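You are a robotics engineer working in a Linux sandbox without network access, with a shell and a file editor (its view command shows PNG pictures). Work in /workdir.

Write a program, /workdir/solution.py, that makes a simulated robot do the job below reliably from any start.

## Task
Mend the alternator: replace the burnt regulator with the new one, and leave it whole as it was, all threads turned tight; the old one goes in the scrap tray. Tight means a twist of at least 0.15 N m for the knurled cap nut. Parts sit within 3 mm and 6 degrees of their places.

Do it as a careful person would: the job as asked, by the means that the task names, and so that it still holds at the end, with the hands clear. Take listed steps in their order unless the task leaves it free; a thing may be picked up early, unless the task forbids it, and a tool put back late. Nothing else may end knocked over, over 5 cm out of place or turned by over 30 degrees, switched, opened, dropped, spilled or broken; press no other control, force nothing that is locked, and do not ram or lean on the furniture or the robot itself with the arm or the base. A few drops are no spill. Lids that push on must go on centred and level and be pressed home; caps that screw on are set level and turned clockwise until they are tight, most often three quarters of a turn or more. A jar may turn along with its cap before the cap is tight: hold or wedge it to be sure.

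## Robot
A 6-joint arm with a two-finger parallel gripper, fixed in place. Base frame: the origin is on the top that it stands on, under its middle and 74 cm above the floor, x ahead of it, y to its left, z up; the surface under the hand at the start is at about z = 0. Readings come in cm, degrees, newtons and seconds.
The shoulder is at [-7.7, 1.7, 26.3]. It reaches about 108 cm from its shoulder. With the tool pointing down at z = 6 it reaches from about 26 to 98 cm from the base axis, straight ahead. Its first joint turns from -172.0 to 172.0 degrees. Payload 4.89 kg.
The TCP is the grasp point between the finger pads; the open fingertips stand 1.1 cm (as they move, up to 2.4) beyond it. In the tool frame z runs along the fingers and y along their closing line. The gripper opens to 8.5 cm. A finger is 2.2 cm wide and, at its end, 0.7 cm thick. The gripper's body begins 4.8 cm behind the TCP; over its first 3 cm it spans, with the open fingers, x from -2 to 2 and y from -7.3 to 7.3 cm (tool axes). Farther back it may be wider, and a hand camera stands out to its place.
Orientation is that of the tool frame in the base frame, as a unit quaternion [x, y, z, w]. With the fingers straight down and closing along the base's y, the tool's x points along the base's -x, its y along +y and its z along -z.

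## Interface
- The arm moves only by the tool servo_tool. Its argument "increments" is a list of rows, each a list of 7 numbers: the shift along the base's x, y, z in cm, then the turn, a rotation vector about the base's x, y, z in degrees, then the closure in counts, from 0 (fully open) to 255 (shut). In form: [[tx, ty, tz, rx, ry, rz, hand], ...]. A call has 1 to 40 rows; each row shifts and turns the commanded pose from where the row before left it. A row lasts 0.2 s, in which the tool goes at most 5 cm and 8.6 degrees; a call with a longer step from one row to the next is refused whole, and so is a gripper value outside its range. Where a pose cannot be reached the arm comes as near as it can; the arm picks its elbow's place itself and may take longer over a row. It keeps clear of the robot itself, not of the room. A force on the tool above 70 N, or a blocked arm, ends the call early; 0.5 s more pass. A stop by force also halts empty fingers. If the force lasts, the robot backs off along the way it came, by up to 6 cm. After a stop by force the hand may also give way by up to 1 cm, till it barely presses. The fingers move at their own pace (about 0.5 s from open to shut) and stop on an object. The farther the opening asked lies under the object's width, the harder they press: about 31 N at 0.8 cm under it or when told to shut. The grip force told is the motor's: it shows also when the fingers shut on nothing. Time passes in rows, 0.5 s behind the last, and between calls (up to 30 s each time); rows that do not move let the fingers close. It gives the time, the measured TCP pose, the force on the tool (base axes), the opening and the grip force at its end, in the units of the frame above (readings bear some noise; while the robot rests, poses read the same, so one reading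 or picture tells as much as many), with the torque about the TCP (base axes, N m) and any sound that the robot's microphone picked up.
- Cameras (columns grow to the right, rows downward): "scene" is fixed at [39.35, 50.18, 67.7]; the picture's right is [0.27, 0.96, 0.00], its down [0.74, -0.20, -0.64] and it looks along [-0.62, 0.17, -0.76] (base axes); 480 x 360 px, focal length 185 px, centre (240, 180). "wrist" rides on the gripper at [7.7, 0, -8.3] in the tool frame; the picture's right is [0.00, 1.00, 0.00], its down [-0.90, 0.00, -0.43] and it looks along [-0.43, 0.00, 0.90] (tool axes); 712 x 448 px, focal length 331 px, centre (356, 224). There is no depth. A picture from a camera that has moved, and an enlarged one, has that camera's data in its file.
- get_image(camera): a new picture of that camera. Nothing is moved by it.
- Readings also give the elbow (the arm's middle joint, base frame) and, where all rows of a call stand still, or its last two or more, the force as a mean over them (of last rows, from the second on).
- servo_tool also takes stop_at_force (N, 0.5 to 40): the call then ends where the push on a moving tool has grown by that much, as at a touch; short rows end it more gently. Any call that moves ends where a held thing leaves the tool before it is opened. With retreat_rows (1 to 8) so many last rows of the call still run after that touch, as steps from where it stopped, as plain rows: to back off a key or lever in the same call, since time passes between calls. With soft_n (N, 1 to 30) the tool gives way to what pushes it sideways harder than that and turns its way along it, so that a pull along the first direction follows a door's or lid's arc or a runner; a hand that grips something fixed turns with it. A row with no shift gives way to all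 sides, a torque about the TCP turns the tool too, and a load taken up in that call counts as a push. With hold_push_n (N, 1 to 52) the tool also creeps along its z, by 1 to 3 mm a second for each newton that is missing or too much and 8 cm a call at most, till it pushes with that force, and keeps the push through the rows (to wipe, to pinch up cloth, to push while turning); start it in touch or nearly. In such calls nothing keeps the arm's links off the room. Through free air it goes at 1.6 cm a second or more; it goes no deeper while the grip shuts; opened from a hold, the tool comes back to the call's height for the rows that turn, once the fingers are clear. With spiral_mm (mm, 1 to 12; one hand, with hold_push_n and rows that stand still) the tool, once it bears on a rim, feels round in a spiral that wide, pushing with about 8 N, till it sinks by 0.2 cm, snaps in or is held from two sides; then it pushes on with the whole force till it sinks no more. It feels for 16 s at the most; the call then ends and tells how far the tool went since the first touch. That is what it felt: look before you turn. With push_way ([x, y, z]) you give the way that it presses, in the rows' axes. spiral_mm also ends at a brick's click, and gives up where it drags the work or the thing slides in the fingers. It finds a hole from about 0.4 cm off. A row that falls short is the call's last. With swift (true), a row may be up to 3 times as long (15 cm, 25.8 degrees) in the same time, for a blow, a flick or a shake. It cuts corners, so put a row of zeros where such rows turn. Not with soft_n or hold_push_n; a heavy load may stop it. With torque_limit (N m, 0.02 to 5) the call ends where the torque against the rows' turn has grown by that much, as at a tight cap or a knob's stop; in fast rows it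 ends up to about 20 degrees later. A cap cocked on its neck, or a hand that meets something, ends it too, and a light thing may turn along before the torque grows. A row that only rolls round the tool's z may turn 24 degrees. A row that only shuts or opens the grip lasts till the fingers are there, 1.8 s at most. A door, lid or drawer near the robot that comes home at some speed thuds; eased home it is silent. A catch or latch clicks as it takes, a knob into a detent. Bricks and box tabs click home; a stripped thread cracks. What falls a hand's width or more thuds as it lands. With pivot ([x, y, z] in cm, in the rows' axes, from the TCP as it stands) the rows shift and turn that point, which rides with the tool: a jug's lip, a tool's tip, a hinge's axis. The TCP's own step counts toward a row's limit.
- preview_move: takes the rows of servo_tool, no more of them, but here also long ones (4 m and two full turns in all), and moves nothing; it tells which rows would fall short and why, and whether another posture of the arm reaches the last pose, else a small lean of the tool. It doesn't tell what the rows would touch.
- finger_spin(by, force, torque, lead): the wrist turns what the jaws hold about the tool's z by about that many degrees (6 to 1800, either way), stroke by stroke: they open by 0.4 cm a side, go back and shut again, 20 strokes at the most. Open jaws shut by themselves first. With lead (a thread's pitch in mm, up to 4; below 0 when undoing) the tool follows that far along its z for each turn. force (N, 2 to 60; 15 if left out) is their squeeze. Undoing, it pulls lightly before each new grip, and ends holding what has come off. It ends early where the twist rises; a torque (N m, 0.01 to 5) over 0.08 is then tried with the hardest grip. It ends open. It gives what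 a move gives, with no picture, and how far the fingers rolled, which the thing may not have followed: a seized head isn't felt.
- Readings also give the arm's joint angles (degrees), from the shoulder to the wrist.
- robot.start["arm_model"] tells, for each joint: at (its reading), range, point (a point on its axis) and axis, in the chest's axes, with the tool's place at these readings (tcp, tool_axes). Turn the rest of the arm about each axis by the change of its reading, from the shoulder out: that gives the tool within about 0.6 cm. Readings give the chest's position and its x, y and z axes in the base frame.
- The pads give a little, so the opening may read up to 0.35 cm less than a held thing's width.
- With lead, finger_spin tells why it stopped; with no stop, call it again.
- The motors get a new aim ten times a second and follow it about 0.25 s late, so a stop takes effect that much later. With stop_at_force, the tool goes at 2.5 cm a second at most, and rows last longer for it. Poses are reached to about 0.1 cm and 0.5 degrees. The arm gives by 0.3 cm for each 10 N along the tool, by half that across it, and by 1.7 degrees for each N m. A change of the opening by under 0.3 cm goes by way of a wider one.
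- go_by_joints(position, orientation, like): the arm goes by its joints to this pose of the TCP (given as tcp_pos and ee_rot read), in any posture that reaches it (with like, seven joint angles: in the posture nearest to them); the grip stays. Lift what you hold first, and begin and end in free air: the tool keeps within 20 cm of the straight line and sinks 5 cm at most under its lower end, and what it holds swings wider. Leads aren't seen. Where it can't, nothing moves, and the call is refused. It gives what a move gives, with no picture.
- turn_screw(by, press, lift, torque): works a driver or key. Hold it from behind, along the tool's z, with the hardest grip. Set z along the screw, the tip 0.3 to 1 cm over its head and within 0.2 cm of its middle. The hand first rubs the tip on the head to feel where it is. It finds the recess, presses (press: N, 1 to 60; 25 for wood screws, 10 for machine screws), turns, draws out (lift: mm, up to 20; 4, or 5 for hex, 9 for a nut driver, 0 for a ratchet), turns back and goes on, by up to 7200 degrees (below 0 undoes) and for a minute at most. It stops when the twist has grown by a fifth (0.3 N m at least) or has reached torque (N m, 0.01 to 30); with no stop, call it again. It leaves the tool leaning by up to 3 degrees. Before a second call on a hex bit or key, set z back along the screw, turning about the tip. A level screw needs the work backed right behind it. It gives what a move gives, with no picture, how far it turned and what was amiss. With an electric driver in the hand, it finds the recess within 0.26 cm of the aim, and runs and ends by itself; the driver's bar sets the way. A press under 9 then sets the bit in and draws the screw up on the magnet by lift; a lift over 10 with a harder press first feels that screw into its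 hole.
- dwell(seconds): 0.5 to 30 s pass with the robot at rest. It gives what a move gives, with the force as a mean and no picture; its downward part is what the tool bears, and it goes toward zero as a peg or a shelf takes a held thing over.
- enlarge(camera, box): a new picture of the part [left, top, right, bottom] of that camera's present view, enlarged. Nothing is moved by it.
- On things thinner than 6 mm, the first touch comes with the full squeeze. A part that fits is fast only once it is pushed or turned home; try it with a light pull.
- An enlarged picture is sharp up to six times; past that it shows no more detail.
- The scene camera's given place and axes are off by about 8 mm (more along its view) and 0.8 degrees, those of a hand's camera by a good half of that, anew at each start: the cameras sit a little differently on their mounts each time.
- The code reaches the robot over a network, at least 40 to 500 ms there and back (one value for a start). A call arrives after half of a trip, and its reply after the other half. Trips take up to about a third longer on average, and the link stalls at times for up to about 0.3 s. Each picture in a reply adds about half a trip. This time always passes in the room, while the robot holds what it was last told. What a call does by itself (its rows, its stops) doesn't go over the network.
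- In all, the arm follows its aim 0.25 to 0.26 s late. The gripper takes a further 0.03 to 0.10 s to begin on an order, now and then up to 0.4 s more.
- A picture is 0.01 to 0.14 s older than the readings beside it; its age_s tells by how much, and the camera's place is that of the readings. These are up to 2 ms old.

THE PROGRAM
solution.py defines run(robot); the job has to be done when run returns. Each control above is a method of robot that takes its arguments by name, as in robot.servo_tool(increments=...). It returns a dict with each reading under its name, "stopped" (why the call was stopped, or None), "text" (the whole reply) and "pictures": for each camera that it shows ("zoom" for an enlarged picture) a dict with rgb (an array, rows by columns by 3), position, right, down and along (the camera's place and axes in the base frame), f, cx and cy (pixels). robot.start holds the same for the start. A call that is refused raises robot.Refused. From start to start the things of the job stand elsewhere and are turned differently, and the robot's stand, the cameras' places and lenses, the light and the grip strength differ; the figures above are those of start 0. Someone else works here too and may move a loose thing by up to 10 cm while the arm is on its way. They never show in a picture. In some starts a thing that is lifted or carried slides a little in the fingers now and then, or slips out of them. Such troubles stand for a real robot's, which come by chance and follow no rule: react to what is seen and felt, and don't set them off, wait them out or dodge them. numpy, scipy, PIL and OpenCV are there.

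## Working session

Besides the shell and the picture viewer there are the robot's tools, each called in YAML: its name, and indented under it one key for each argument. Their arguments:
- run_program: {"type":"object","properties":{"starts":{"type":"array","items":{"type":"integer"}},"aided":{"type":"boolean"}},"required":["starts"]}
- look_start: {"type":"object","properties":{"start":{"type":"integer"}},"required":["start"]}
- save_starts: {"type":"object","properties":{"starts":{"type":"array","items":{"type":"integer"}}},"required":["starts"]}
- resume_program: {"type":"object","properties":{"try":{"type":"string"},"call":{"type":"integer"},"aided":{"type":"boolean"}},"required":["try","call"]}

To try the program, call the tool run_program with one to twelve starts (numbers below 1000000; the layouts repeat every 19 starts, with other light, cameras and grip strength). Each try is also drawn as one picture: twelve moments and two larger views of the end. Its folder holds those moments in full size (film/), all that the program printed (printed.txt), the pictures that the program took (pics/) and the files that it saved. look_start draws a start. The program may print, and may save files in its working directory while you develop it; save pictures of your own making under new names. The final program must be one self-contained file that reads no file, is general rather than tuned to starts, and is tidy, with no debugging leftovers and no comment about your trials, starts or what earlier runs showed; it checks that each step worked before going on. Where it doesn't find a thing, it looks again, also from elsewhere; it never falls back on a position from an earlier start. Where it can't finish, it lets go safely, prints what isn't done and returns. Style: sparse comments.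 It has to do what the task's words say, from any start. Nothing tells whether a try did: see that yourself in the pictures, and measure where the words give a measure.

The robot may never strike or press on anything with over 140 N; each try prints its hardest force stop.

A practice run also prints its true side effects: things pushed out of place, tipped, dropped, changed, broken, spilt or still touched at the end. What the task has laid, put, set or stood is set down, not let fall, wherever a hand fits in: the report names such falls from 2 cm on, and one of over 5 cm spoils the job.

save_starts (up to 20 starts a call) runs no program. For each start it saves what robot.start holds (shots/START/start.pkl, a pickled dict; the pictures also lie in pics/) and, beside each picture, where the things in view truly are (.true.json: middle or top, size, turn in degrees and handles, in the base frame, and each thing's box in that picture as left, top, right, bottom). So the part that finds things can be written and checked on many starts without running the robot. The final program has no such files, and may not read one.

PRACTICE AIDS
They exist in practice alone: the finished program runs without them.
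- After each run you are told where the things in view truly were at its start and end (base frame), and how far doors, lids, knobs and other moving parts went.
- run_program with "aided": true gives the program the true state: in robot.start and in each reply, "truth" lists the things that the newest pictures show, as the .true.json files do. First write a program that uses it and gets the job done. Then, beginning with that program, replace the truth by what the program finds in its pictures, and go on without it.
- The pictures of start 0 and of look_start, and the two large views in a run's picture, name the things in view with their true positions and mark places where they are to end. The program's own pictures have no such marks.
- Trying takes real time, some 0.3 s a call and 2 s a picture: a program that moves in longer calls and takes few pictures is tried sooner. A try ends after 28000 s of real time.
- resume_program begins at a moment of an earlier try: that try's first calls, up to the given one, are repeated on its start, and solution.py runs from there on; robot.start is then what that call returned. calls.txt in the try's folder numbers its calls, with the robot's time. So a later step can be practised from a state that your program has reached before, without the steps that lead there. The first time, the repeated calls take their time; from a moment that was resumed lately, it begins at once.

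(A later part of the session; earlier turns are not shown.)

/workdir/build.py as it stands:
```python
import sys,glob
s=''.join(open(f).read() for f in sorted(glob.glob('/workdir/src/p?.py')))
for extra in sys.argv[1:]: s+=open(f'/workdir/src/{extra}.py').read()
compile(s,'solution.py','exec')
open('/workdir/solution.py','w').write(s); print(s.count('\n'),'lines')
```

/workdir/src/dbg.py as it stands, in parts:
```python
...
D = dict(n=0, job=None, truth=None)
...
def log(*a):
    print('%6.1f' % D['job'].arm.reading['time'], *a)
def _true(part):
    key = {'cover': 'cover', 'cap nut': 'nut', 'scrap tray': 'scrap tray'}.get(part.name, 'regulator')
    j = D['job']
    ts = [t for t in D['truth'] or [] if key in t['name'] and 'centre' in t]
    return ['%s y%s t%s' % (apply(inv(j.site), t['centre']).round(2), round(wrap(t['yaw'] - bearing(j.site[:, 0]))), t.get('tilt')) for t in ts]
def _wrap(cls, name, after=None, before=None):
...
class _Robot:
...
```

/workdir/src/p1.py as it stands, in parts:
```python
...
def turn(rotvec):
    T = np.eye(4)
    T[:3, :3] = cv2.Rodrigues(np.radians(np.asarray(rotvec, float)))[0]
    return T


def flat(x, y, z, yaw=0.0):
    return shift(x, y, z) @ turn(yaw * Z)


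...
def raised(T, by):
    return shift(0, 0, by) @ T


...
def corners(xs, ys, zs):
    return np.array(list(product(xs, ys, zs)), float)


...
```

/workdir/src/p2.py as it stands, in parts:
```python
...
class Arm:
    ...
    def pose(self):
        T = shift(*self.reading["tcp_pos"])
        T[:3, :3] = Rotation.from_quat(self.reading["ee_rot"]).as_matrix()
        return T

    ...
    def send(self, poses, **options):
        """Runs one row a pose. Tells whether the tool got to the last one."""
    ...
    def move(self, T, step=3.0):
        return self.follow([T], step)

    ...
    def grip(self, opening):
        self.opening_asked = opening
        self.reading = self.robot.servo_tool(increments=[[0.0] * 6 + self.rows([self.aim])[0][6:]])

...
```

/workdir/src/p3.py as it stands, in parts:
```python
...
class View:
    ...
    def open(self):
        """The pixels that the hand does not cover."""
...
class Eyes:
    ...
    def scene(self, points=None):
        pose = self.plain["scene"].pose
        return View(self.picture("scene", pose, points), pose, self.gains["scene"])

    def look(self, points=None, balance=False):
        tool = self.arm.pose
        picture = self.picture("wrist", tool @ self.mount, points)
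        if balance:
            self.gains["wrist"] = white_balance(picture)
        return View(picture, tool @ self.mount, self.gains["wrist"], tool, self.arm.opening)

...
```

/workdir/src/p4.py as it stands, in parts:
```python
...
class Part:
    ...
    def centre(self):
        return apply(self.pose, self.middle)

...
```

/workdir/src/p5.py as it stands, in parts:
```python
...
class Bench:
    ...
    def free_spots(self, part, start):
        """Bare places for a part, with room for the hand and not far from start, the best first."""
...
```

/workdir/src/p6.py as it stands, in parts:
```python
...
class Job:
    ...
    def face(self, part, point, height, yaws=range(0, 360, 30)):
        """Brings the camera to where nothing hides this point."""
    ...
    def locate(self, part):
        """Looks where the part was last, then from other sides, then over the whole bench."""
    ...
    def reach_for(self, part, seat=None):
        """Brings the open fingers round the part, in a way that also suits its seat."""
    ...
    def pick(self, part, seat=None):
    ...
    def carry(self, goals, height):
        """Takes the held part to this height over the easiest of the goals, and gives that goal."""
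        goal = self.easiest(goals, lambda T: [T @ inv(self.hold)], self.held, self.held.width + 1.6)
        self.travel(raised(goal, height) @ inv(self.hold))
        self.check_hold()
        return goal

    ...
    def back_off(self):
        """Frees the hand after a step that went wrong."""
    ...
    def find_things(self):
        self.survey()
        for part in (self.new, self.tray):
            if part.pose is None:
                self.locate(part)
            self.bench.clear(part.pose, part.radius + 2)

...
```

run_program:
  starts: [3,4,6]
  aided: true

```text
start 3: the program ran to its end; ended at 1064 s after 265 calls; force stops 0; side effects: none; picture: runs/012_start3/film.png
truly, at the start (base frame, cm): regulator middle [13.2, 61.4, 1.1], turned 52.0 degrees; alternator cover middle [16.5, 47.0, 13.7], turned 90.0 degrees; knurled cap nut middle [16.5, 42.8, 14.9], turned 90.0 degrees; knurled cap nut middle [16.5, 51.2, 14.9], turned 90.0 degrees; alt scrap top [27.4, 73.1, 0.4], turned 59.0 degrees
truly, at the end (base frame, cm): alternator cover middle [16.5, 47.0, 13.7], turned 90.0 degrees; knurled cap nut middle [16.5, 42.8, 14.9], turned 169.0 degrees; knurled cap nut middle [16.5, 51.2, 14.9], turned -121.0 degrees; burnt regulator middle [27.1, 73.1, 1.5], turned 104.0 degrees; alt scrap top [27.4, 73.1, 0.4], turned 59.0 degrees; scrap tray middle [27.4, 73.1, 1.4], turned 59.0 degrees
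-0.1, 0.1, 0.7] | mean force: [-0.09, 0.06, -0.11] | ft_torque: [0.0, -0.02, -0.01] | gripper_width: 3.3 | grip_force: 0.0 | fingers rolled: 1140.0 | strokes: 7
 782.9    > finger_spin {'by': 1800, 'lead': 1.0, 'force': 25, 'torque': 0.25} tcp_pos: [16.47, 42.81, 16.95] | wrist_force: [1.0, -0.4, -1.1] | mean force: [0.03, 0.04, -0.1] | ft_torque: [-0.03, 0.01, -0.01] | gripper_width: 3.3 | grip_force: 0.1 | fingers rolled: 1032.0 | strokes: 8 | stopped: the twist at the wrist rose to the torque asked for
 861.6 v49 sight cap nut True [-4.2   0.   14.26] r[-0.  0. -0.] [0.91, 0.98, 0.98] [-4.19 -0.01 14.9 ] y79 t0 [  5.44 -14.89   0.8 ] y121 t0
 868.2 v50 sight cap nut True [  5.49 -14.92   0.05] r[  0.2  -0.1 130.3] [0.92] [-4.19 -0.01 14.9 ] y79 t0 [  5.44 -14.89   0.8 ] y121 t0
 873.7 v51 sight cap nut True [  5.46 -14.9    0.07] r[  0.2  -0.1 130.3] [1.0] [-4.19 -0.01 14.9 ] y79 t0 [  5.44 -14.89   0.8 ] y121 t0
 882.1 v52 hold cap nut [ 0.21 -0.01 -0.07] r[-0.3  0.1  0.1] w 2.16 [0.98] at [  5.51 -14.82   0.09] r[  0.1  -0.1 130.3] [-4.19 -0.01 14.9 ] y79 t0 [  5.44 -14.89   0.8 ] y121 t0
 891.9 v53 hold cap nut [ 0.19 -0.01 -0.07] r[-0.3  0.1  0.1] w 2.16 [0.99, 0.99] at [ 4.23 -0.03 16.16] r[  -0.2    0.2 -180. ] [-4.19 -0.01 14.9 ] y79 t0 [ 4.21 -0.09 16.9 ] y171 t0
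 896.8 lower left 0.11 off [ 0.02 -0.05  0.11] r[-0.1 -0.1  0. ] F [-0.7, 0.2, 0.3] touch True
 896.8    > finger_spin {'by': 1800, 'lead': 1.0, 'force': 25, 'torque': 0.25} tcp_pos: [16.51, 51.22, 17.0] | wrist_force: [0.2, -0.6, 0.3] | mean force: [-0.08, 0.03, -0.17] | ft_torque: [0.05, 0.01, -0.03] | gripper_width: 3.28 | grip_force: 0.2 | fingers rolled: 1020.0 | strokes: 7
 956.0    > finger_spin {'by': 1800, 'lead': 1.0, 'force': 25, 'torque': 0.25} tcp_pos: [16.5, 51.25, 16.7] | wrist_force: [-0.2, -1.6, -0.1] | mean force: [-0.11, -0.09, -0.31] | ft_torque: [0.05, 0.02, 0.01] | gripper_width: 3.28 | grip_force: 0.0 | fingers rolled: 1080.0 | strokes: 7
1024.5    > finger_spin {'by': 1800, 'lead': 1.0, 'force': 25, 'torque': 0.25} tcp_pos: [16.53, 51.25, 16.62] | wrist_force: [-1.0, -0.2, -0.9] | mean force: [0.07, -0.02, 0.13] | ft_torque: [-0.01, 0.02, 0.0] | gripper_width: 3.28 | grip_force: 0.0 | fingers rolled: 184.0 | strokes: 4 | stopped: the twist at the wrist rose to the torque asked for
1060.8 v54 sight cap nut True [ 4.2   0.01 14.17] r[-0.  0. -0.] [1.0, 0.83, 0.83] [-4.19 -0.01 14.9 ] y79 t0 [ 4.21  0.01 14.9 ] y149 t0
done: tightening the cap nuts
1063.7 END cpu 7

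start 4: the program ran to its end; ended at 1112 s after 286 calls; force stops 0; side effects: none; picture: runs/012_start4/film.png
truly, at the start (base frame, cm): regulator middle [26.7, -65.2, 1.1], turned -154.0 degrees; alternator cover middle [23.5, -52.0, 13.7], turned -90.0 degrees; knurled cap nut middle [23.5, -47.8, 14.9], turned -90.0 degrees; knurled cap nut middle [23.5, -56.2, 14.9], turned -90.0 degrees; alt scrap top [13.6, -81.2, 0.4], turned -78.0 degrees
truly, at the end (base frame, cm): alternator cover middle [23.5, -52.0, 13.7], turned -89.0 degrees; knurled cap nut middle [23.5, -47.8, 14.9], turned 110.0 degrees; knurled cap nut middle [23.5, -56.2, 14.9], turned -57.0 degrees; burnt regulator middle [13.8, -81.1, 1.5], turned -77.0 degrees; alt scrap top [13.6, -81.2, 0.4], turned -78.0 degrees; scrap tray middle [13.6, -81.2, 1.4], turned -78.0 degrees; leaflet middle [53.2, -79.2, 13.3], turned -96.0 degrees
 wrist_force: [0.3, -0.5, 0.1] | mean force: [0.1, -0.1, 0.0] | ft_torque: [0.0, -0.01, -0.01] | gripper_width: 3.29 | grip_force: 0.0 | fingers rolled: 1050.0 | strokes: 7
 836.2    > finger_spin {'by': 1800, 'lead': 1.0, 'force': 25, 'torque': 0.25} tcp_pos: [23.49, -47.78, 16.89] | wrist_force: [0.3, -0.9, -0.5] | mean force: [0.12, 0.19, 0.2] | ft_torque: [-0.01, -0.02, -0.06] | gripper_width: 3.25 | grip_force: 0.0 | fingers rolled: 900.0 | strokes: 6
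 895.4    > finger_spin {'by': 1800, 'lead': 1.0, 'force': 25, 'torque': 0.25} tcp_pos: [23.5, -47.81, 16.8] | wrist_force: [-0.4, -0.1, 0.4] | mean force: [0.25, -0.13, 0.16] | ft_torque: [0.0, -0.01, -0.01] | gripper_width: 3.25 | grip_force: 0.0 | fingers rolled: 209.0 | strokes: 4 | stopped: the twist at the wrist rose to the torque asked for
 932.1 v51 sight cap nut True [-4.2  -0.   14.11] r[ 0.  0. -0.] [0.96, 0.99, 0.99] [-4.2  -0.01 14.9 ] y-160 t0 [13.8  -8.01  0.8 ] y-23 t0
 938.6 v52 sight cap nut True [13.83 -8.08 -0.07] r[ -0.1   0.6 160. ] [0.96] [-4.2  -0.01 14.9 ] y-160 t0 [13.8  -8.01  0.8 ] y-23 t0
 944.3 v53 sight cap nut True [13.83 -8.07 -0.04] r[ -0.1   0.7 160. ] [0.99] [-4.2  -0.01 14.9 ] y-160 t0 [13.8  -8.01  0.8 ] y-23 t0
 950.6 v54 hold cap nut [ 0.07 -0.03  0.02] r[-0.3 -0.  -0. ] w 2.22 [0.93] at [13.82 -8.05 -0.03] r[ -0.1   0.7 160. ] [-4.2  -0.01 14.9 ] y-160 t0 [13.8  -8.01  0.8 ] y-23 t0
 961.5 v55 hold cap nut [ 0.06 -0.02  0.02] r[-0.3 -0.  -0. ] w 2.22 [0.95, 0.95] at [ 4.17  0.07 16.21] r[  -0.2    0.2 -120.1] [-4.2  -0.01 14.9 ] y-160 t0 [ 4.2   0.09 17.  ] y57 t1
 969.7 lower left -0.01 off [-0.02 -0.01 -0.01] r[ 0.3  0.2 -0.1] F [-0.3, 0.2, 1.1] touch True
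 969.7    > finger_spin {'by': 1800, 'lead': 1.0, 'force': 25, 'torque': 0.25} tcp_pos: [23.52, -56.18, 17.04] | wrist_force: [-0.1, 0.0, -0.6] | mean force: [0.02, -0.18, 0.14] | ft_torque: [0.01, 0.02, -0.02] | gripper_width: 3.3 | grip_force: 0.2 | fingers rolled: 1170.0 | strokes: 7
1030.8    > finger_spin {'by': 1800, 'lead': 1.0, 'force': 25, 'torque': 0.25} tcp_pos: [23.52, -56.12, 16.9] | wrist_force: [0.7, 0.5, 0.1] | mean force: [-0.05, 0.05, -0.31] | ft_torque: [0.07, 0.0, 0.01] | gripper_width: 3.36 | grip_force: 0.2 | fingers rolled: 980.0 | strokes: 8 | stopped: the twist at the wrist rose to the torque asked for
1109.0 v56 sight cap nut True [ 4.2   0.   14.06] r[-0. -0.  0.] [1.0, 0.97, 0.97] [-4.2  -0.01 14.9 ] y-160 t0 [ 4.2  -0.01 14.9 ] y33 t0
done: tightening the cap nuts
1112.0 END cpu 6

start 6: the program ran to its end; ended at 992 s after 280 calls; force stops 0; side effects: none; picture: runs/012_start6/film.png
truly, at the start (base frame, cm): regulator middle [50.1, -27.5, 1.1], turned -144.0 degrees; alternator cover middle [37.0, -21.5, 13.7], turned 0.0 degrees; knurled cap nut middle [32.8, -21.5, 14.9], turned 0.0 degrees; knurled cap nut middle [41.2, -21.5, 14.9], turned 0.0 degrees; alt scrap top [56.6, -15.8, 0.4], turned -33.0 degrees; leaflet middle [59.5, 12.6, 13.3], turned 6.0 degrees; scrap tray middle [56.6, -15.8, 1.4], turned -33.0 degrees
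truly, at the end (base frame, cm): alternator cover middle [37.0, -21.5, 13.7], turned 0.0 degrees; knurled cap nut middle [32.8, -21.5, 14.9], turned 19.0 degrees; knurled cap nut middle [41.2, -21.5, 14.9], turned 151.0 degrees; burnt regulator middle [56.5, -15.4, 1.5], turned 12.0 degrees; alt scrap top [56.6, -15.8, 0.4], turned -33.0 degrees; scrap tray middle [56.6, -15.8, 1.4], turned -33.0 degrees; leaflet middle [59.5, 12.6, 13.3], turned 6.0 degrees
cp_pos: [32.82, -21.53, 17.04] | wrist_force: [0.1, 0.5, 0.2] | mean force: [-0.05, -0.1, -0.01] | ft_torque: [0.0, -0.04, 0.0] | gripper_width: 3.28 | grip_force: 0.1 | fingers rolled: 1110.0 | strokes: 7
 729.2    > finger_spin {'by': 1800, 'lead': 1.0, 'force': 25, 'torque': 0.25} tcp_pos: [32.8, -21.51, 16.69] | wrist_force: [0.3, 0.1, -0.6] | mean force: [0.0, -0.08, 0.16] | ft_torque: [-0.04, -0.01, 0.0] | gripper_width: 3.23 | grip_force: 0.1 | fingers rolled: 1031.0 | strokes: 8 | stopped: the twist at the wrist rose to the torque asked for
 809.3 v51 sight cap nut True [-4.2  -0.   14.16] r[0. 0. 0.] [1.0, 0.89, 0.89] [-4.2 -0.  14.9] y19 t0 [  5.41 -14.99   0.8 ] y94 t0
 814.3 v52 sight cap nut True [  5.46 -15.03   0.05] r[-0.  -0.1 99.7] [0.99] [-4.2 -0.  14.9] y19 t0 [  5.41 -14.99   0.8 ] y94 t0
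 818.0 v53 sight cap nut True [  5.5  -15.     0.07] r[-0.  -0.1 99.7] [1.0] [-4.2 -0.  14.9] y19 t0 [  5.41 -14.99   0.8 ] y94 t0
 822.9 v54 hold cap nut [-0.   -0.    0.05] r[0.  0.1 0. ] w 2.19 [0.97] at [  5.51 -15.08   0.03] r[-0.  -0.1 99.7] [-4.2 -0.  14.9] y19 t0 [  5.51 -15.09   0.8 ] y94 t1
 831.8 v55 hold cap nut [-0.03 -0.    0.05] r[0.  0.1 0. ] w 2.19 [0.99, 0.99] at [ 4.18 -0.08 16.17] r[   0.1   -0.2 -179.8] [-4.2 -0.  14.9] y19 t0 [ 4.2  -0.09 17.  ] y175 t1
 837.6 lower left 0.02 off [-0.02  0.03  0.02] r[ 0.1  0.1 -0.3] F [-0.8, 0.9, 0.2] touch True
 837.6    > finger_spin {'by': 1800, 'lead': 1.0, 'force': 25, 'torque': 0.25} tcp_pos: [41.16, -21.5, 17.19] | wrist_force: [0.2, 0.0, -0.5] | mean force: [0.1, -0.03, -0.04] | ft_torque: [0.01, -0.03, 0.0] | gripper_width: 3.28 | grip_force: 0.0 | fingers rolled: 1040.0 | strokes: 7
 897.7    > finger_spin {'by': 1800, 'lead': 1.0, 'force': 25, 'torque': 0.25} tcp_pos: [41.21, -21.51, 16.73] | wrist_force: [-0.4, -0.4, -0.1] | mean force: [0.0, 0.15, 0.04] | ft_torque: [-0.01, 0.0, 0.04] | gripper_width: 3.28 | grip_force: 0.0 | fingers rolled: 1080.0 | strokes: 7
 965.8    > finger_spin {'by': 1800, 'lead': 1.0, 'force': 25, 'torque': 0.25} tcp_pos: [41.25, -21.52, 16.76] | wrist_force: [0.5, 0.4, 0.3] | mean force: [0.17, -0.19, -0.02] | ft_torque: [-0.01, 0.0, 0.04] | gripper_width: 3.25 | grip_force: 0.1 | fingers rolled: 41.0 | strokes: 2 | stopped: the twist at the wrist rose to the torque asked for
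 990.1 v56 sight cap nut True [ 4.2   0.   14.13] r[-0.  0. -0.] [0.96, 0.92, 0.92] [-4.2 -0.  14.9] y19 t0 [ 4.2   0.01 14.9 ] y151 t0
done: tightening the cap nuts
 992.4 END cpu 6
```

```bash
cd /workdir; grep -v finger_spin runs/012_start4/printed.txt | cut -c1-175 | head -90
```

```text
  27.4 site [ 23.52 -51.99   0.  ] r[  0.    0.  -89.6] mount [ 7.61 -0.39 -7.79]
  46.5 site [ 23.51 -52.     0.  ] r[ -0.  -0. -90.] mount [ 7.72 -0.41 -7.63]
  46.5 v10 sight new regulator True [12.93  3.01  0.  ] r[  0.    0.  -64.5] [0.74, 0.87] [13.2   3.19  1.1 ] y-64 t0
  46.5 v10 sight scrap tray False None [0.39, 0.19, 0.22, 0.45, 0.39, 0.2, 0.21, 0.45] [29.2  -9.91  1.4 ] y12 t0
  46.5 v10 sight scrap tray True [ 28.93 -10.     0.01] r[   0.    -0.1 -167.9] [0.81, 0.2, 0.81, 0.12] [29.2  -9.91  1.4 ] y12 t0
done: finding the things
  53.1 v11 sight cap nut True [-4.2  -0.   14.18] r[ 0. -0. -0.] [1.0, 0.92, 0.92] [-4.2  -0.01 14.9 ] y0 t0 [ 4.2  -0.01 14.9 ] y0 t0
  59.9 v12 sight cap nut True [-4.2  -0.   14.11] r[-0. -0.  0.] [1.0, 0.99, 0.99] [-4.2  -0.01 14.9 ] y0 t0 [ 4.2  -0.01 14.9 ] y0 t0
 246.9 v13 hold cap nut [-0.08 -0.   -0.02] r[-0.3 -0.2  0.1] w 2.23 [1.0] at [-4.25 -0.02 15.27] r[-0.1  0.7 98.7] [-4.2  -0.01 16.1 ] y104 t1 [ 4.2  -0.01 14.9 ] y0 t0
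 260.7 v14 hold cap nut [-0.07 -0.   -0.02] r[-0.3 -0.2  0.1] w 2.23 [0.99, 0.99] at [-15.66   2.84   3.3 ] r[  -0.1   -0.  -141.1] [-15.7    2.89   4.2 ] y-135 t1 [ 4.2  -0.0
 266.4 lower left -0.04 off [-0.02 -0.02 -0.04] r[-0.  -0.1  0.1] F [-0.5, 0.2, 0.6] touch True
 278.1 v15 sight cap nut True [-15.76   2.83  -0.02] r[  -0.1    0.  -141.1] [0.94] [-15.7    2.79   0.8 ] y-135 t0 [ 4.2  -0.01 14.9 ] y0 t0
 285.0 v16 sight cap nut True [ 4.2  -0.   14.13] r[0. 0. 0.] [1.0, 0.98, 0.98] [-15.7    2.79   0.8 ] y-135 t0 [ 4.2  -0.01 14.9 ] y0 t0
 292.4 v17 sight cap nut True [ 4.2   0.   14.06] r[ 0. -0.  0.] [1.0, 0.9, 0.9] [-15.7    2.79   0.8 ] y-135 t0 [ 4.2  -0.01 14.9 ] y0 t0
 467.3 v18 hold cap nut [-0.1  -0.   -0.04] r[ 0.1  0.1 -0.2] w 2.17 [0.91] at [ 4.12  0.02 15.1 ] r[  -1.    -0.1 -140.2] [-15.7    2.79   0.8 ] y-135 t0 [ 4.2  -0.01 16.  ] 
 476.7 v19 hold cap nut [-0.09 -0.01 -0.04] r[ 0.1  0.1 -0.2] w 2.17 [0.97, 0.97] at [13.99 -7.93  3.52] r[ -0.2  -0.4 160.1] [-15.7    2.79   0.8 ] y-135 t0 [14.   -8.01  4.5
 482.8 lower left -0.13 off [ 0.03 -0.03 -0.13] r[0.3 0.1 0.1] F [-0.8, 0.6, 0.5] touch True
 490.6 v20 sight cap nut True [13.83 -7.97 -0.1 ] r[ -0.1   0.6 160. ] [0.83] [-15.7    2.79   0.8 ] y-135 t0 [13.8  -8.01  0.8 ] y-23 t0
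done: taking off the cap nuts
 497.2 v21 sight cover True [-0.03 -0.01 10.99] r[ 0.3  0.  -0.2] [0.81] [ 0.   -0.01 13.7 ] y0 t0
 505.8 v22 sight cover True [-0.01 -0.02 11.04] r[0.  0.  0.6] [0.82] [ 0.   -0.01 13.7 ] y0 t0
 514.5 v23 hold cover [ 0.03 -0.02 -0.05] r[-0.1 -0.1 -0.6] w 2.41 [0.85] at [-0.05 -0.09 11.06] r[ 0.1 -0.1  1.4] [ 0.   -0.11 13.7 ] y0 t0
 526.5 v24 hold cover [-0.09 -0.02  0.04] r[-0. -1.  4.] w 2.41 [0.89, 0.99] at [ -6.74 -18.84   3.48] r[ 0.  -1.  -3.2] [ -6.8  -18.81   6.2 ] y-3 t0
 532.1 lower left -0.01 off [ 0.11 -0.13 -0.  ] r[-0.1 -0.3 -0.1] F [0.0, 0.4, -1.1] touch True
 540.1 v25 sight cover True [ -6.79 -18.86   0.  ] r[ 0.1 -0.3  1.8] [0.94] [ -6.8  -18.91   2.7 ] y2 t0
done: taking off the cover
 546.1 v26 sight burnt regulator True [-0.02 -2.86 10.97] r[ 0.1 -0.1 -0.1] [0.9] [13.2   3.19  1.1 ] y-64 t0 [ 0.   -2.61 12.1 ] y0 t0
 553.6 v27 sight burnt regulator True [ 0.   -2.89 10.95] r[ 0.3 -0.1 -0.3] [0.94] [13.2   3.19  1.1 ] y-64 t0 [ 0.   -2.61 12.1 ] y0 t0
 562.8 v28 hold burnt regulator [ 0.04 -0.03  0.02] r[-0.4 -0.1 -0. ] w 4.39 [0.92] at [ 0.02 -2.86 10.97] r[ 0.3 -0.1 -0.2] [13.2   3.19  1.1 ] y-64 t0 [ 0.   -2.61 12.1 ] y0
 572.9 v29 sight scrap tray True [29.21 -9.98 -0.05] r[  -0.1   -0.1 -167.7] [0.99] [29.2  -9.91  1.4 ] y12 t0
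 578.2 v30 hold burnt regulator [ 0.04 -0.03  0.03] r[-0.4 -0.1 -0.1] w 4.39 [0.82, 0.81] at [29.15 -9.93  3.92] r[-0.1 -0.1 12.6] [13.2   3.19  1.1 ] y-64 t0 [29.   -9.71  5.
 584.4 lower left 0.02 off [0.01 0.04 0.02] r[ 0.  -0.2  0.3] F [0.5, 0.1, 0.2] touch True
 591.8 v31 sight burnt regulator True [29.21 -9.95  0.35] r[ 0.  -0.1 12.5] [0.9] [13.2   3.19  1.1 ] y-64 t0 [29.1  -9.71  1.5 ] y13 t0
 596.7 v32 sight scrap tray True [29.2  -9.97 -0.09] r[  -0.2   -0.  -167.8] [1.0] [29.2  -9.91  1.4 ] y12 t0
done: putting the burnt regulator in the scrap tray
 603.4 v33 sight new regulator True [12.96  2.99 -0.01] r[  0.    0.  -64.4] [0.98] [13.2   3.19  1.1 ] y-64 t0
 616.6 v34 sight new regulator True [12.98  3.03 -0.02] r[  0.   -0.  -64.3] [0.93] [13.2   3.19  1.1 ] y-64 t0
 623.4 v35 hold new regulator [ 0.01 -0.01  0.07] r[ 0.1 -0.   0.2] w 4.39 [0.91] at [12.99  3.   -0.04] r[  0.   -0.  -64.3] [13.3   3.09  1.1 ] y-64 t0
 634.9 v36 hold new regulator [ 0.01 -0.01  0.07] r[ 0.1 -0.   0.1] w 4.39 [0.93, 0.93] at [-0.1  -2.88 14.05] r[ 0.1 -0.1  0.2] [-0.1  -2.61 15.2 ] y0 t0
 641.2 lower left 0.95 off [0.01 0.02 0.95] r[ 0.1 -0.1  0.1] F [-0.4, 1.0, 0.5] touch True
 642.3 v37 hold new regulator [ 0.01 -0.01  0.07] r[ 0.1 -0.   0.1] w 4.39 [0.92, 0.91] at [ 0.03 -2.9  12.57] r[ 0.1 -0.2  0.1] [ 0.   -2.61 13.7 ] y0 t0
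 647.8 lower left -0.02 off [ 0.02  0.03 -0.02] r[ 0.1 -0.2  0.1] F [-0.3, 0.0, 0.3] touch True
 655.2 v38 sight new regulator True [ 0.03 -2.9  10.97] r[ 0.  -0.3  0.1] [0.97] [ 0.   -2.61 12.1 ] y0 t0
done: fitting the new regulator
 661.3 v39 sight cover True [ -6.83 -18.9    0.03] r[-0.2 -0.3  1.3] [0.83] [ -6.8  -18.91   2.7 ] y2 t0
 669.8 v40 sight cover True [ -6.82 -18.89  -0.01] r[-0.  -0.5  1.4] [0.98] [ -6.8  -18.91   2.7 ] y2 t0
 676.3 v41 hold cover [ 0.03 -0.01  0.05] r[ 0.1 -0.1  0.1] w 2.39 [0.95] at [ -6.81 -18.87   0.01] r[ 0.  -0.5  1.4] [ -6.8  -18.81   2.7 ] y2 t0
 680.4    > servo_tool {} tcp_pos: [7.67, -45.02, 22.77] | wrist_force: [-1.0, -0.8, 0.2] | ft_torque: [0.0, -0.01, 0.0] | gripper_width: 0.03 | grip_force: 33.1 | stopped in 
a part slipped out of the fingers; looking again
 694.5 v42 sight cover True [ -6.66 -20.28   0.05] r[ 0.1 -0.1  2.5] [0.12, 0.98, 0.95] [ -6.6  -20.31   2.7 ] y3 t0
 701.8 v43 sight cover True [ -6.65 -20.37   0.05] r[ 0.1 -0.4  2.2] [0.99] [ -6.6  -20.31   2.7 ] y3 t0
 710.7 v44 hold cover [-0.06 -0.01  0.  ] r[ 0.   0.2 -1.4] w 2.42 [0.89] at [ -6.66 -20.3    0.06] r[ 0.1 -0.5  3.3] [ -6.6  -20.31   2.7 ] y3 t0
 722.8 v45 hold cover [-0.12 -0.01  0.08] r[ 0.1 -0.  -0.1] w 2.42 [0.81, 0.86] at [ 0.03  0.01 15.86] r[-0.  -0.1 -1. ] [ 0.1  -0.01 18.5 ] y0 t1
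 732.9 lower left -0.02 off [-0.    0.02 -0.01] r[-0.  -0.4 -0. ] F [0.3, 0.0, -0.3] touch True
 740.4 v46 sight cover True [ 0.05  0.09 11.  ] r[ 0.3 -0.3  0.7] [0.82] [ 0.   -0.01 13.7 ] y1 t0
done: fitting the cover
 747.2 v47 sight cap nut True [-15.74   2.8   -0.01] r[  -0.2    0.1 -141.1] [1.0] [-15.7    2.79   0.8 ] y-135 t0 [13.8  -8.01  0.8 ] y-23 t0
 755.7 v48 sight cap nut True [-15.73   2.81   0.01] r[  -0.2    0.1 -141.1] [1.0] [-15.7    2.79   0.8 ] y-135 t0 [13.8  -8.01  0.8 ] y-23 t0
 762.0 v49 hold cap nut [-0.   -0.02  0.16] r[-0.2 -0.   0.1] w 2.23 [0.95] at [-15.8    2.81   0.01] r[  -0.2    0.1 -141.1] [-15.8    2.89   0.8 ] y-135 t0 [13.8  -8.01  0.8
 771.5 v50 hold cap nut [-0.01 -0.02  0.16] r[-0.2 -0.   0.1] w 2.23 [0.98, 0.96] at [-4.16 -0.06 16.34] r[   0.1   -0.1 -150.1] [-4.1  -0.01 17.1 ] y-144 t0 [13.8  -8.01  0.8
 777.0 lower left 0.01 off [ 0.04 -0.01  0.01] r[ 0.2  0.1 -0.1] F [0.3, -1.3, -0.3] touch True
 932.1 v51 sight cap nut True [-4.2  -0.   14.11] r[ 0.  0. -0.] [0.96, 0.99, 0.99] [-4.2  -0.01 14.9 ] y-160 t0 [13.8  -8.01  0.8 ] y-23 t0
 938.6 v52 sight cap nut True [13.83 -8.08 -0.07] r[ -0.1   0.6 160. ] [0.96] [-4.2  -0.01 14.9 ] y-160 t0 [13.8  -8.01  0.8 ] y-23 t0
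 944.3 v53 sight cap nut True [13.83 -8.07 -0.04] r[ -0.1   0.7 160. ] [0.99] [-4.2  -0.01 14.9 ] y-160 t0 [13.8  -8.01  0.8 ] y-23 t0
 950.6 v54 hold cap nut [ 0.07 -0.03  0.02] r[-0.3 -0.  -0. ] w 2.22 [0.93] at [13.82 -8.05 -0.03] r[ -0.1   0.7 160. ] [-4.2  -0.01 14.9 ] y-160 t0 [13.8  -8.01  0.8 ] y-23 t
 961.5 v55 hold cap nut [ 0.06 -0.02  0.02] r[-0.3 -0.  -0. ] w 2.22 [0.95, 0.95] at [ 4.17  0.07 16.21] r[  -0.2    0.2 -120.1] [-4.2  -0.01 14.9 ] y-160 t0 [ 4.2   0.09 17. 
 969.7 lower left -0.01 off [-0.02 -0.01 -0.01] r[ 0.3  0.2 -0.1] F [-0.3, 0.2, 1.1] touch True
1109.0 v56 sight cap nut True [ 4.2   0.   14.06] r[-0. -0.  0.] [1.0, 0.97, 0.97] [-4.2  -0.01 14.9 ] y-160 t0 [ 4.2  -0.01 14.9 ] y33 t0
done: tightening the cap nuts
1112.0 END cpu 6
```

View /workdir/runs/012_start4/film.png

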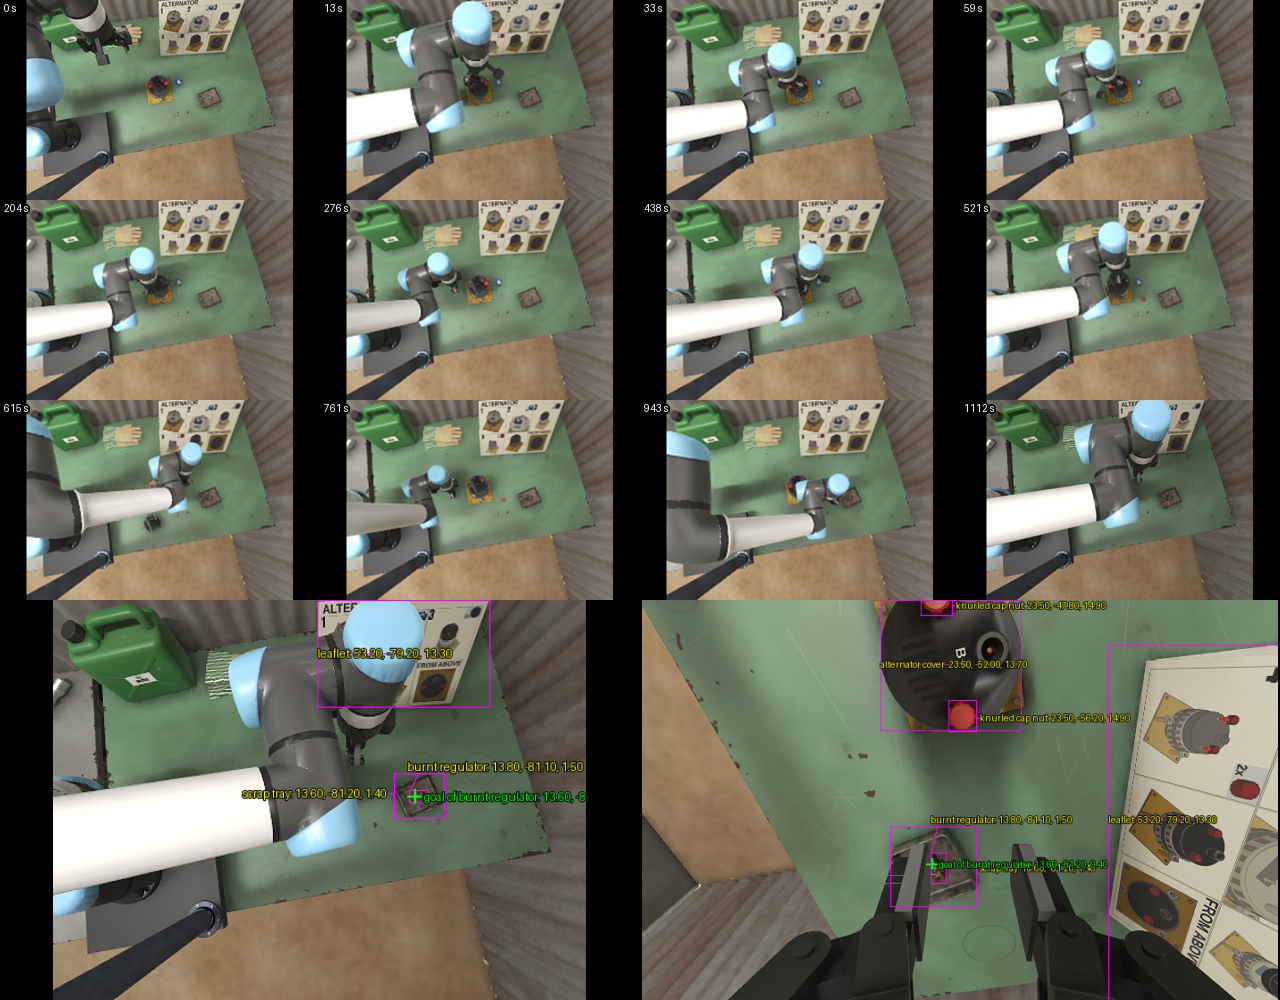

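```bash
cd /workdir && grep -h "lower\|slipped\|looking\|preview\|servo_tool" runs/012_start{3,6}/printed.txt | cut -c1-150; grep -h "servo_tool" runs/012_start4/printed.txt; python3 - <<'EOF'
s=open('/workdir/src/dbg.py').read()
s=s.replace("    print('%6.1f' % D['job'].arm.reading['time'], *a)","    with open('log.txt', 'a') as f: _print('%6.1f' % D['job'].arm.reading['time'], *a, file=f)\n_print = print\ndef print(*a):\n    log('PRINT', *a)\n    if not str(a[0]).startswith('done') or 'tight' in a[-1]: _print(*a)")
s=s.replace("""    return ['%s y%s t%s'""","""    if part.pose is not None: ts = sorted(ts, key=lambda t: norm(t['centre'] - (part.centre if j.held is not part else j.arm.pose[:3, 3])))[:1]
    return ['T%s y%s t%s'""")
open('/workdir/src/dbg.py','w').write(s)
EOF
cat > src/x1.py <<'EOF'

def run(robot):
    rb=_Robot(robot); j=Job(rb); arm=j.arm
    j.find_things()
    def around(part,name):
        p=part.centre.copy(); p[2]=1
        j.face(part,p,30); j.eyes.look()
        ts=[t for t in D['truth'] if t['name']==name and t['centre'][2]<13 and all(o is part or o.colour!=part.colour or norm(o.centre-t['centre'])>1 for o in j.parts)]
        if not ts:
            j.eyes.scene(); ts=[t for t in D['truth'] if t['name']==name and t['centre'][2]<13 and all(o is part or o.colour!=part.colour or norm(o.centre-t['centre'])>1 for o in j.parts)]
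        if not ts: print(name,'lost'); return False
        t=ts[0]; c=np.array(t['centre']); print(name,'moved %.1f'%norm((c-p)[:2]),'z',c[2],'tilt',t['tilt'],'v',D['n']+1)
        part.pose=flat(*c[:2],0)
        if t['tilt']<3: return True
        for yaw in (0,90,180,270):
            try:
                j.face(part,c,11+part.radius,[yaw,yaw+20,yaw-20]); j.eyes.look(c+corners(*[(-part.radius-1,part.radius+1)]*3))
            except Trouble as e: print(e)
        return False
    def drop(part,name,n):
        for k in range(n):
            try:
                j.locate(part); j.pick(part)
                spots=[s for s in j.bench.free_spots(part,arm.aim[:3,3]) if norm(s[:2]-arm.foot)>39]
                j.carry([flat(*spots[0],y) for y in range(0,360,30)],[17,8,12,17][k%4])
                part.pose=arm.pose@j.hold; j.held=None; arm.grip(part.width+1.5); rb.dwell(seconds=3)
                if not around(part,name): return
            except Trouble as e:
                print(e); j.back_off()
    drop(j.new,'regulator',6)
    for nut in j.nuts:
        if nut is j.nuts[1]:
            j.locate(nut); j.reach_for(nut); arm.grip(0); out=[]
            for i in range(16):
                arm.send([arm.aim@turn(1.0*Z)]); r=[rb.dwell(seconds=0.5) for _ in range(3)]
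                out.append('%.1f:%.2f'%(r[0]['joint angles'][6],np.mean([q['ft_torque'][2] for q in r])))
            print(*out); j.eyes.look(); print(_true(nut)); arm.grip(3.8); arm.move(raised(arm.aim,3))
        drop(nut,'knurled cap nut',4)
    drop(j.cover,'alternator cover',4)
    drop(j.old,'burnt regulator',6)
EOF
python3 build.py dbg x1
```

```text
 256.8 lower left 0.06 off [ 0.11 -0.08  0.06] r[-0.2  0.1 -0. ] F [-0.3, 0.0, -0.3] touch True
 481.0 lower left 0.00 off [ 0.12 -0.07  0.  ] r[-0.  -0.1  0.2] F [0.4, -0.6, 0.7] touch True
 524.8 lower left 0.06 off [-0.01 -0.05  0.06] r[ 0.1 -0.3 -0.1] F [-0.2, -0.3, -0.8] touch True
 572.3 lower left 0.10 off [-0.03 -0.08  0.1 ] r[0.1 0.3 0.1] F [-0.5, -0.5, 0.3] touch True
 623.4 lower left 0.67 off [-0.05 -0.03  0.67] r[ 0.4 -0.1 -0.2] F [-0.7, 0.7, -0.7] touch True
 629.2 lower left 0.03 off [-0.01  0.01  0.03] r[-0.2  0.1 -0.2] F [-0.5, 0.5, 0.7] touch True
 679.5 lower left 0.13 off [-0.05 -0.    0.12] r[0.1 0.3 0.1] F [-1.5, 0.3, 0.2] touch True
 723.3 lower left 0.09 off [ 0.   -0.03  0.09] r[-0.2 -0.3  0.1] F [0.5, 0.1, 0.8] touch True
 896.8 lower left 0.11 off [ 0.02 -0.05  0.11] r[-0.1 -0.1  0. ] F [-0.7, 0.2, 0.3] touch True
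 242.8 lower left 0.08 off [ 0.01 -0.07  0.08] r[ 0.2 -0.1  0.4] F [0.0, -0.6, 0.2] touch True
 453.5 lower left 0.01 off [0.03 0.02 0.01] r[-0.1 -0.1 -0. ] F [-0.2, 0.1, -0.1] touch True
 489.8 lower left 0.07 off [0.03 0.05 0.08] r[-0.1  0.  -0.1] F [0.0, -0.4, -0.1] touch True
 530.8 lower left 0.03 off [0.01 0.07 0.03] r[-0.3  0.   0.2] F [0.2, -0.4, 0.1] touch True
 573.5 lower left 1.00 off [-0.   -0.05  1.  ] r[ 0.3 -0.   0.1] F [-0.9, 0.8, -0.7] touch True
 577.1 lower left 1.05 off [ 0.06 -0.06  1.05] r[0.1 0.  0.2] F [-0.2, 0.2, 0.0] touch True
 581.7 lower left 1.01 off [-0.06 -0.03  1.01] r[ 0.1 -0.1  0.2] F [0.0, 0.3, 0.1] touch True
 586.2 lower left 1.09 off [ 0.09 -0.04  1.09] r[-0.4  0.4 -0.3] F [-0.2, -0.3, -0.2] touch True
 591.6 lower left 0.05 off [ 0.03 -0.03  0.05] r[-0.  -0.   0.2] F [-0.4, -0.2, -0.5] touch True
 632.6 lower left 0.09 off [-0.02  0.01  0.08] r[ 0.1 -0.  -0.1] F [-0.3, -0.1, 1.1] touch True
 668.4 lower left 0.10 off [-0.04  0.01  0.1 ] r[ 0.  -0.2  0. ] F [-1.2, -0.4, -0.5] touch True
 837.6 lower left 0.02 off [-0.02  0.03  0.02] r[ 0.1  0.1 -0.3] F [-0.8, 0.9, 0.2] touch True
 680.4    > servo_tool {} tcp_pos: [7.67, -45.02, 22.77] | wrist_force: [-1.0, -0.8, 0.2] | ft_torque: [0.0, -0.01, 0.0] | gripper_width: 0.03 | grip_force: 33.1 | stopped in row 8: the held thing left the tool; the commanded pose is now the measured one
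1326 lines
```

run_program:
  starts: [0,1,7,12]
  aided: true

```text
start 0: the program ran to its end; ended at 1207 s after 698 calls; force stops 0; side effects: alt burnt was dropped, not set down; picture: runs/013_start0/film.png
truly, at the start (base frame, cm): regulator middle [32.4, 59.9, 1.1], turned 71.0 degrees; alternator cover middle [21.5, 52.0, 13.7], turned 90.0 degrees; knurled cap nut middle [21.5, 47.8, 14.9], turned 90.0 degrees; knurled cap nut middle [21.5, 56.2, 14.9], turned 90.0 degrees; alt scrap top [23.9, 83.6, 0.4], turned 69.0 degrees
truly, at the end (base frame, cm): regulator middle [36.8, 61.1, 1.1], turned 60.0 degrees; alternator cover middle [4.1, 49.7, 2.7], turned 119.0 degrees; knurled cap nut middle [20.7, 35.4, 1.1], turned 124.0 degrees; knurled cap nut middle [26.8, 67.0, 0.8], turned -140.0 degrees; burnt regulator middle [37.1, 49.7, 1.1], turned 62.0 degrees; alt scrap top [23.9, 83.6, 0.4], turned 69.0 degrees
regulator moved 0.3 z 1.1 tilt 0 v 16
regulator moved 0.3 z 1.1 tilt 0 v 21
regulator moved 0.2 z 1.1 tilt 0 v 26
regulator moved 0.6 z 1.1 tilt 0 v 31
regulator moved 0.3 z 1.1 tilt 0 v 36
regulator moved 0.3 z 1.1 tilt 0 v 41
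knurled cap nut moved 0.6 z 0.8 tilt 0 v 46
knurled cap nut moved 0.1 z 0.8 tilt 0 v 51
knurled cap nut moved 0.4 z 0.8 tilt 0 v 61
knurled cap nut moved 1.0 z 1.1 tilt 90 v 66
32.2:0.05 33.3:0.05 34.3:0.08 35.2:0.01 36.2:0.02 37.2:0.04 38.2:-0.02 39.3:0.05 40.3:0.02 41.2:0.07 42.4:0.02 43.6:-0.00 44.3:-0.01 45.4:-0.01 46.3:-0.08 47.3:-0.01
['T[ 4.22  0.01 14.9 ] y-4 t0']
knurled cap nut moved 0.3 z 0.8 tilt 0 v 78
knurled cap nut moved 0.3 z 0.8 tilt 0 v 83
knurled cap nut moved 0.5 z 0.8 tilt 0 v 88
knurled cap nut moved 0.1 z 0.8 tilt 0 v 93
alternator cover moved 2.6 z 2.7 tilt 0 v 98
the fingers did not get hold of the cover
the fingers did not get hold of the cover
the fingers did not get hold of the cover
burnt regulator moved 0.4 z 1.1 tilt 0 v 109
burnt regulator moved 0.3 z 1.1 tilt 0 v 114
burnt regulator moved 0.3 z 1.1 tilt 0 v 119
burnt regulator moved 0.2 z 1.1 tilt 0 v 124
burnt regulator moved 0.3 z 1.1 tilt 0 v 129
burnt regulator moved 0.6 z 1.1 tilt 0 v 134

start 1: the program ran to its end; ended at 1288 s after 617 calls; force stops 0; side effects: alt burnt was dropped, not set down; picture: runs/013_start1/film.png
truly, at the start (base frame, cm): regulator middle [45.2, 34.3, 1.1], turned 27.0 degrees; alternator cover middle [37.8, 21.6, 13.7], turned 45.0 degrees; knurled cap nut middle [34.9, 18.6, 14.9], turned 45.0 degrees; knurled cap nut middle [40.8, 24.5, 14.9], turned 45.0 degrees; alt scrap top [67.1, 33.1, 0.4], turned 55.0 degrees
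truly, at the end (base frame, cm): regulator middle [49.0, 45.1, 1.1], turned -120.0 degrees; alternator cover middle [60.3, 14.0, 2.7], turned 29.0 degrees; knurled cap nut middle [46.5, 7.1, 0.8], turned 131.0 degrees; knurled cap nut middle [49.0, 32.6, 0.8], turned 168.0 degrees; burnt regulator middle [28.6, 34.8, 1.1], turned 43.0 degrees; alt scrap top [67.1, 33.1, 0.4], turned 55.0 degrees; leaflet middle [36.2, 65.0, 13.3], turned 31.0 degrees; work gloves middle [-2.3, 39.3, 1.3], turned 37.0 degrees
regulator moved 0.4 z 1.1 tilt 0 v 17
regulator moved 0.3 z 1.1 tilt 0 v 22
regulator moved 0.3 z 1.1 tilt 0 v 27
regulator moved 7.2 z 1.1 tilt 0 v 33
regulator moved 0.4 z 1.1 tilt 0 v 38
regulator moved 0.2 z 1.1 tilt 0 v 43
knurled cap nut moved 1.9 z 0.8 tilt 180 v 48
32.4:0.07 33.6:0.03 34.5:0.08 35.5:0.04 36.5:0.04 37.4:0.05 38.6:0.09 39.6:0.09 40.5:0.05 41.4:0.00 42.6:0.04 43.7:0.06 44.6:0.09 45.6:0.06 46.6:0.05 47.5:-0.00
['T[ 4.18 -0.03 14.9 ] y-12 t0']
knurled cap nut moved 0.6 z 0.8 tilt 0 v 60
knurled cap nut moved 0.1 z 0.8 tilt 0 v 65
knurled cap nut moved 0.1 z 0.8 tilt 0 v 70
knurled cap nut moved 0.3 z 0.8 tilt 0 v 75
alternator cover moved 3.4 z 2.7 tilt 0 v 80
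the fingers did not get hold of the cover
alternator cover moved 3.0 z 2.7 tilt 0 v 87
the fingers did not get hold of the cover
burnt regulator moved 0.3 z 1.1 tilt 0 v 94
burnt regulator moved 1.0 z 1.1 tilt 0 v 99
burnt regulator moved 0.3 z 1.1 tilt 0 v 104
burnt regulator moved 0.3 z 1.1 tilt 0 v 109
burnt regulator moved 0.3 z 1.1 tilt 0 v 114
burnt regulator moved 0.2 z 1.1 tilt 0 v 119

start 7: the program ran to its end; ended at 1206 s after 630 calls; force stops 0; side effects: alt burnt was dropped, not set down; alt cover was dropped, not set down; picture: runs/013_start7/film.png
truly, at the start (base frame, cm): regulator middle [64.4, -34.0, 1.1], turned -32.0 degrees; alternator cover middle [53.4, -20.2, 13.7], turned -45.0 degrees; knurled cap nut middle [50.4, -17.2, 14.9], turned -45.0 degrees; knurled cap nut middle [56.4, -23.1, 14.9], turned -45.0 degrees; alt scrap top [60.3, -46.5, 0.4], turned -98.0 degrees
truly, at the end (base frame, cm): regulator middle [61.7, -32.1, 1.2], turned -73.0 degrees; alternator cover middle [55.1, 5.0, 2.7], turned -31.0 degrees; knurled cap nut middle [46.6, -5.4, 0.8], turned 175.0 degrees; knurled cap nut middle [49.8, -43.7, 0.8], turned -41.0 degrees; burnt regulator middle [40.4, -32.9, 1.1], turned 93.0 degrees; alt scrap top [60.3, -46.5, 0.4], turned -98.0 degrees; scrap tray middle [60.3, -46.5, 1.4], turned -98.0 degrees
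regulator moved 0.3 z 1.1 tilt 0 v 16
regulator moved 3.1 z 1.2 tilt 90 v 21
knurled cap nut moved 0.5 z 0.8 tilt 0 v 30
knurled cap nut moved 0.1 z 0.8 tilt 0 v 35
knurled cap nut moved 0.3 z 0.8 tilt 0 v 40
knurled cap nut moved 0.2 z 0.8 tilt 0 v 45
67.2:0.06 68.1:0.04 69.1:0.02 70.0:0.04 70.9:0.02 72.0:0.05 72.9:0.08 74.1:0.05 75.1:0.06 76.1:0.04 77.1:0.04 78.0:0.03 79.1:0.05 80.2:0.06 81.3:0.00 82.2:0.04
['T[ 4.22  0.05 14.9 ] y-11 t0']
knurled cap nut moved 8.9 z 0.8 tilt 0 v 53
knurled cap nut moved 0.4 z 0.8 tilt 0 v 58
knurled cap nut moved 0.3 z 0.8 tilt 0 v 63
knurled cap nut moved 0.1 z 0.8 tilt 0 v 70
alternator cover moved 0.6 z 2.7 tilt 0 v 75
alternator cover moved 1.4 z 2.7 tilt 0 v 80
alternator cover moved 2.4 z 2.7 tilt 0 v 85
alternator cover moved 0.9 z 2.7 tilt 0 v 90
burnt regulator moved 13.2 z 1.1 tilt 0 v 95
burnt regulator moved 0.6 z 1.1 tilt 0 v 101
burnt regulator moved 5.7 z 1.1 tilt 0 v 106
burnt regulator moved 0.3 z 1.1 tilt 0 v 111
burnt regulator moved 1.3 z 1.1 tilt 0 v 116
burnt regulator moved 0.3 z 1.1 tilt 0 v 121

start 12: the program ran to its end; ended at 1099 s after 584 calls; force stops 0; side effects: alt burnt was dropped, not set down; picture: runs/013_start12/film.png
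truly, at the start (base frame, cm): regulator middle [53.5, 29.3, 1.1], turned -73.0 degrees; alternator cover middle [41.4, 18.0, 13.7], turned 45.0 degrees; knurled cap nut middle [38.4, 15.1, 14.9], turned 45.0 degrees; knurled cap nut middle [44.3, 21.0, 14.9], turned 45.0 degrees; alt scrap top [68.3, 37.0, 0.4], turned 83.0 degrees; leaflet middle [43.1, 63.3, 13.3], turned 36.0 degrees
truly, at the end (base frame, cm): regulator middle [54.3, 30.9, 1.1], turned -60.0 degrees; alternator cover middle [59.9, 8.2, 2.7], turned 35.0 degrees; knurled cap nut middle [44.4, 3.6, 0.8], turned 138.0 degrees; knurled cap nut middle [34.4, 29.0, 0.8], turned 67.0 degrees; burnt regulator middle [46.3, 37.5, 1.1], turned 60.0 degrees; alt scrap top [68.3, 37.0, 0.4], turned 83.0 degrees; leaflet middle [43.1, 63.3, 13.3], turned 36.0 degrees; scrap tray middle [68.3, 37.0, 1.4], turned 83.0 degrees
regulator moved 0.4 z 1.1 tilt 0 v 16
regulator moved 0.3 z 1.1 tilt 0 v 21
regulator moved 0.3 z 1.1 tilt 0 v 26
regulator moved 2.5 z 1.1 tilt 0 v 31
regulator moved 0.3 z 1.1 tilt 0 v 36
regulator moved 0.3 z 1.1 tilt 0 v 41
knurled cap nut moved 1.2 z 0.8 tilt 0 v 46
knurled cap nut moved 3.8 z 0.8 tilt 180 v 51
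26.8:0.05 27.8:0.06 28.8:0.10 29.7:0.06 30.7:0.03 31.6:0.09 32.8:0.04 33.7:0.06 34.7:-0.01 35.7:0.02 36.6:0.03 37.7:0.06 38.8:0.00 39.9:0.00 40.6:0.05 41.7:0.05
['T[ 4.17  0.04 14.9 ] y-7 t0']
knurled cap nut moved 12.0 z 0.8 tilt 180 v 63
alternator cover moved 2.6 z 2.7 tilt 0 v 72
the fingers did not get hold of the cover
alternator cover moved 2.4 z 2.7 tilt 0 v 79
the fingers did not get hold of the cover
burnt regulator moved 0.3 z 1.1 tilt 0 v 86
burnt regulator moved 0.4 z 1.1 tilt 0 v 91
burnt regulator moved 0.3 z 1.1 tilt 0 v 96
burnt regulator moved 0.2 z 1.1 tilt 0 v 101
the arm was stopped on its way
burnt regulator moved 0.3 z 1.1 tilt 0 v 109
```

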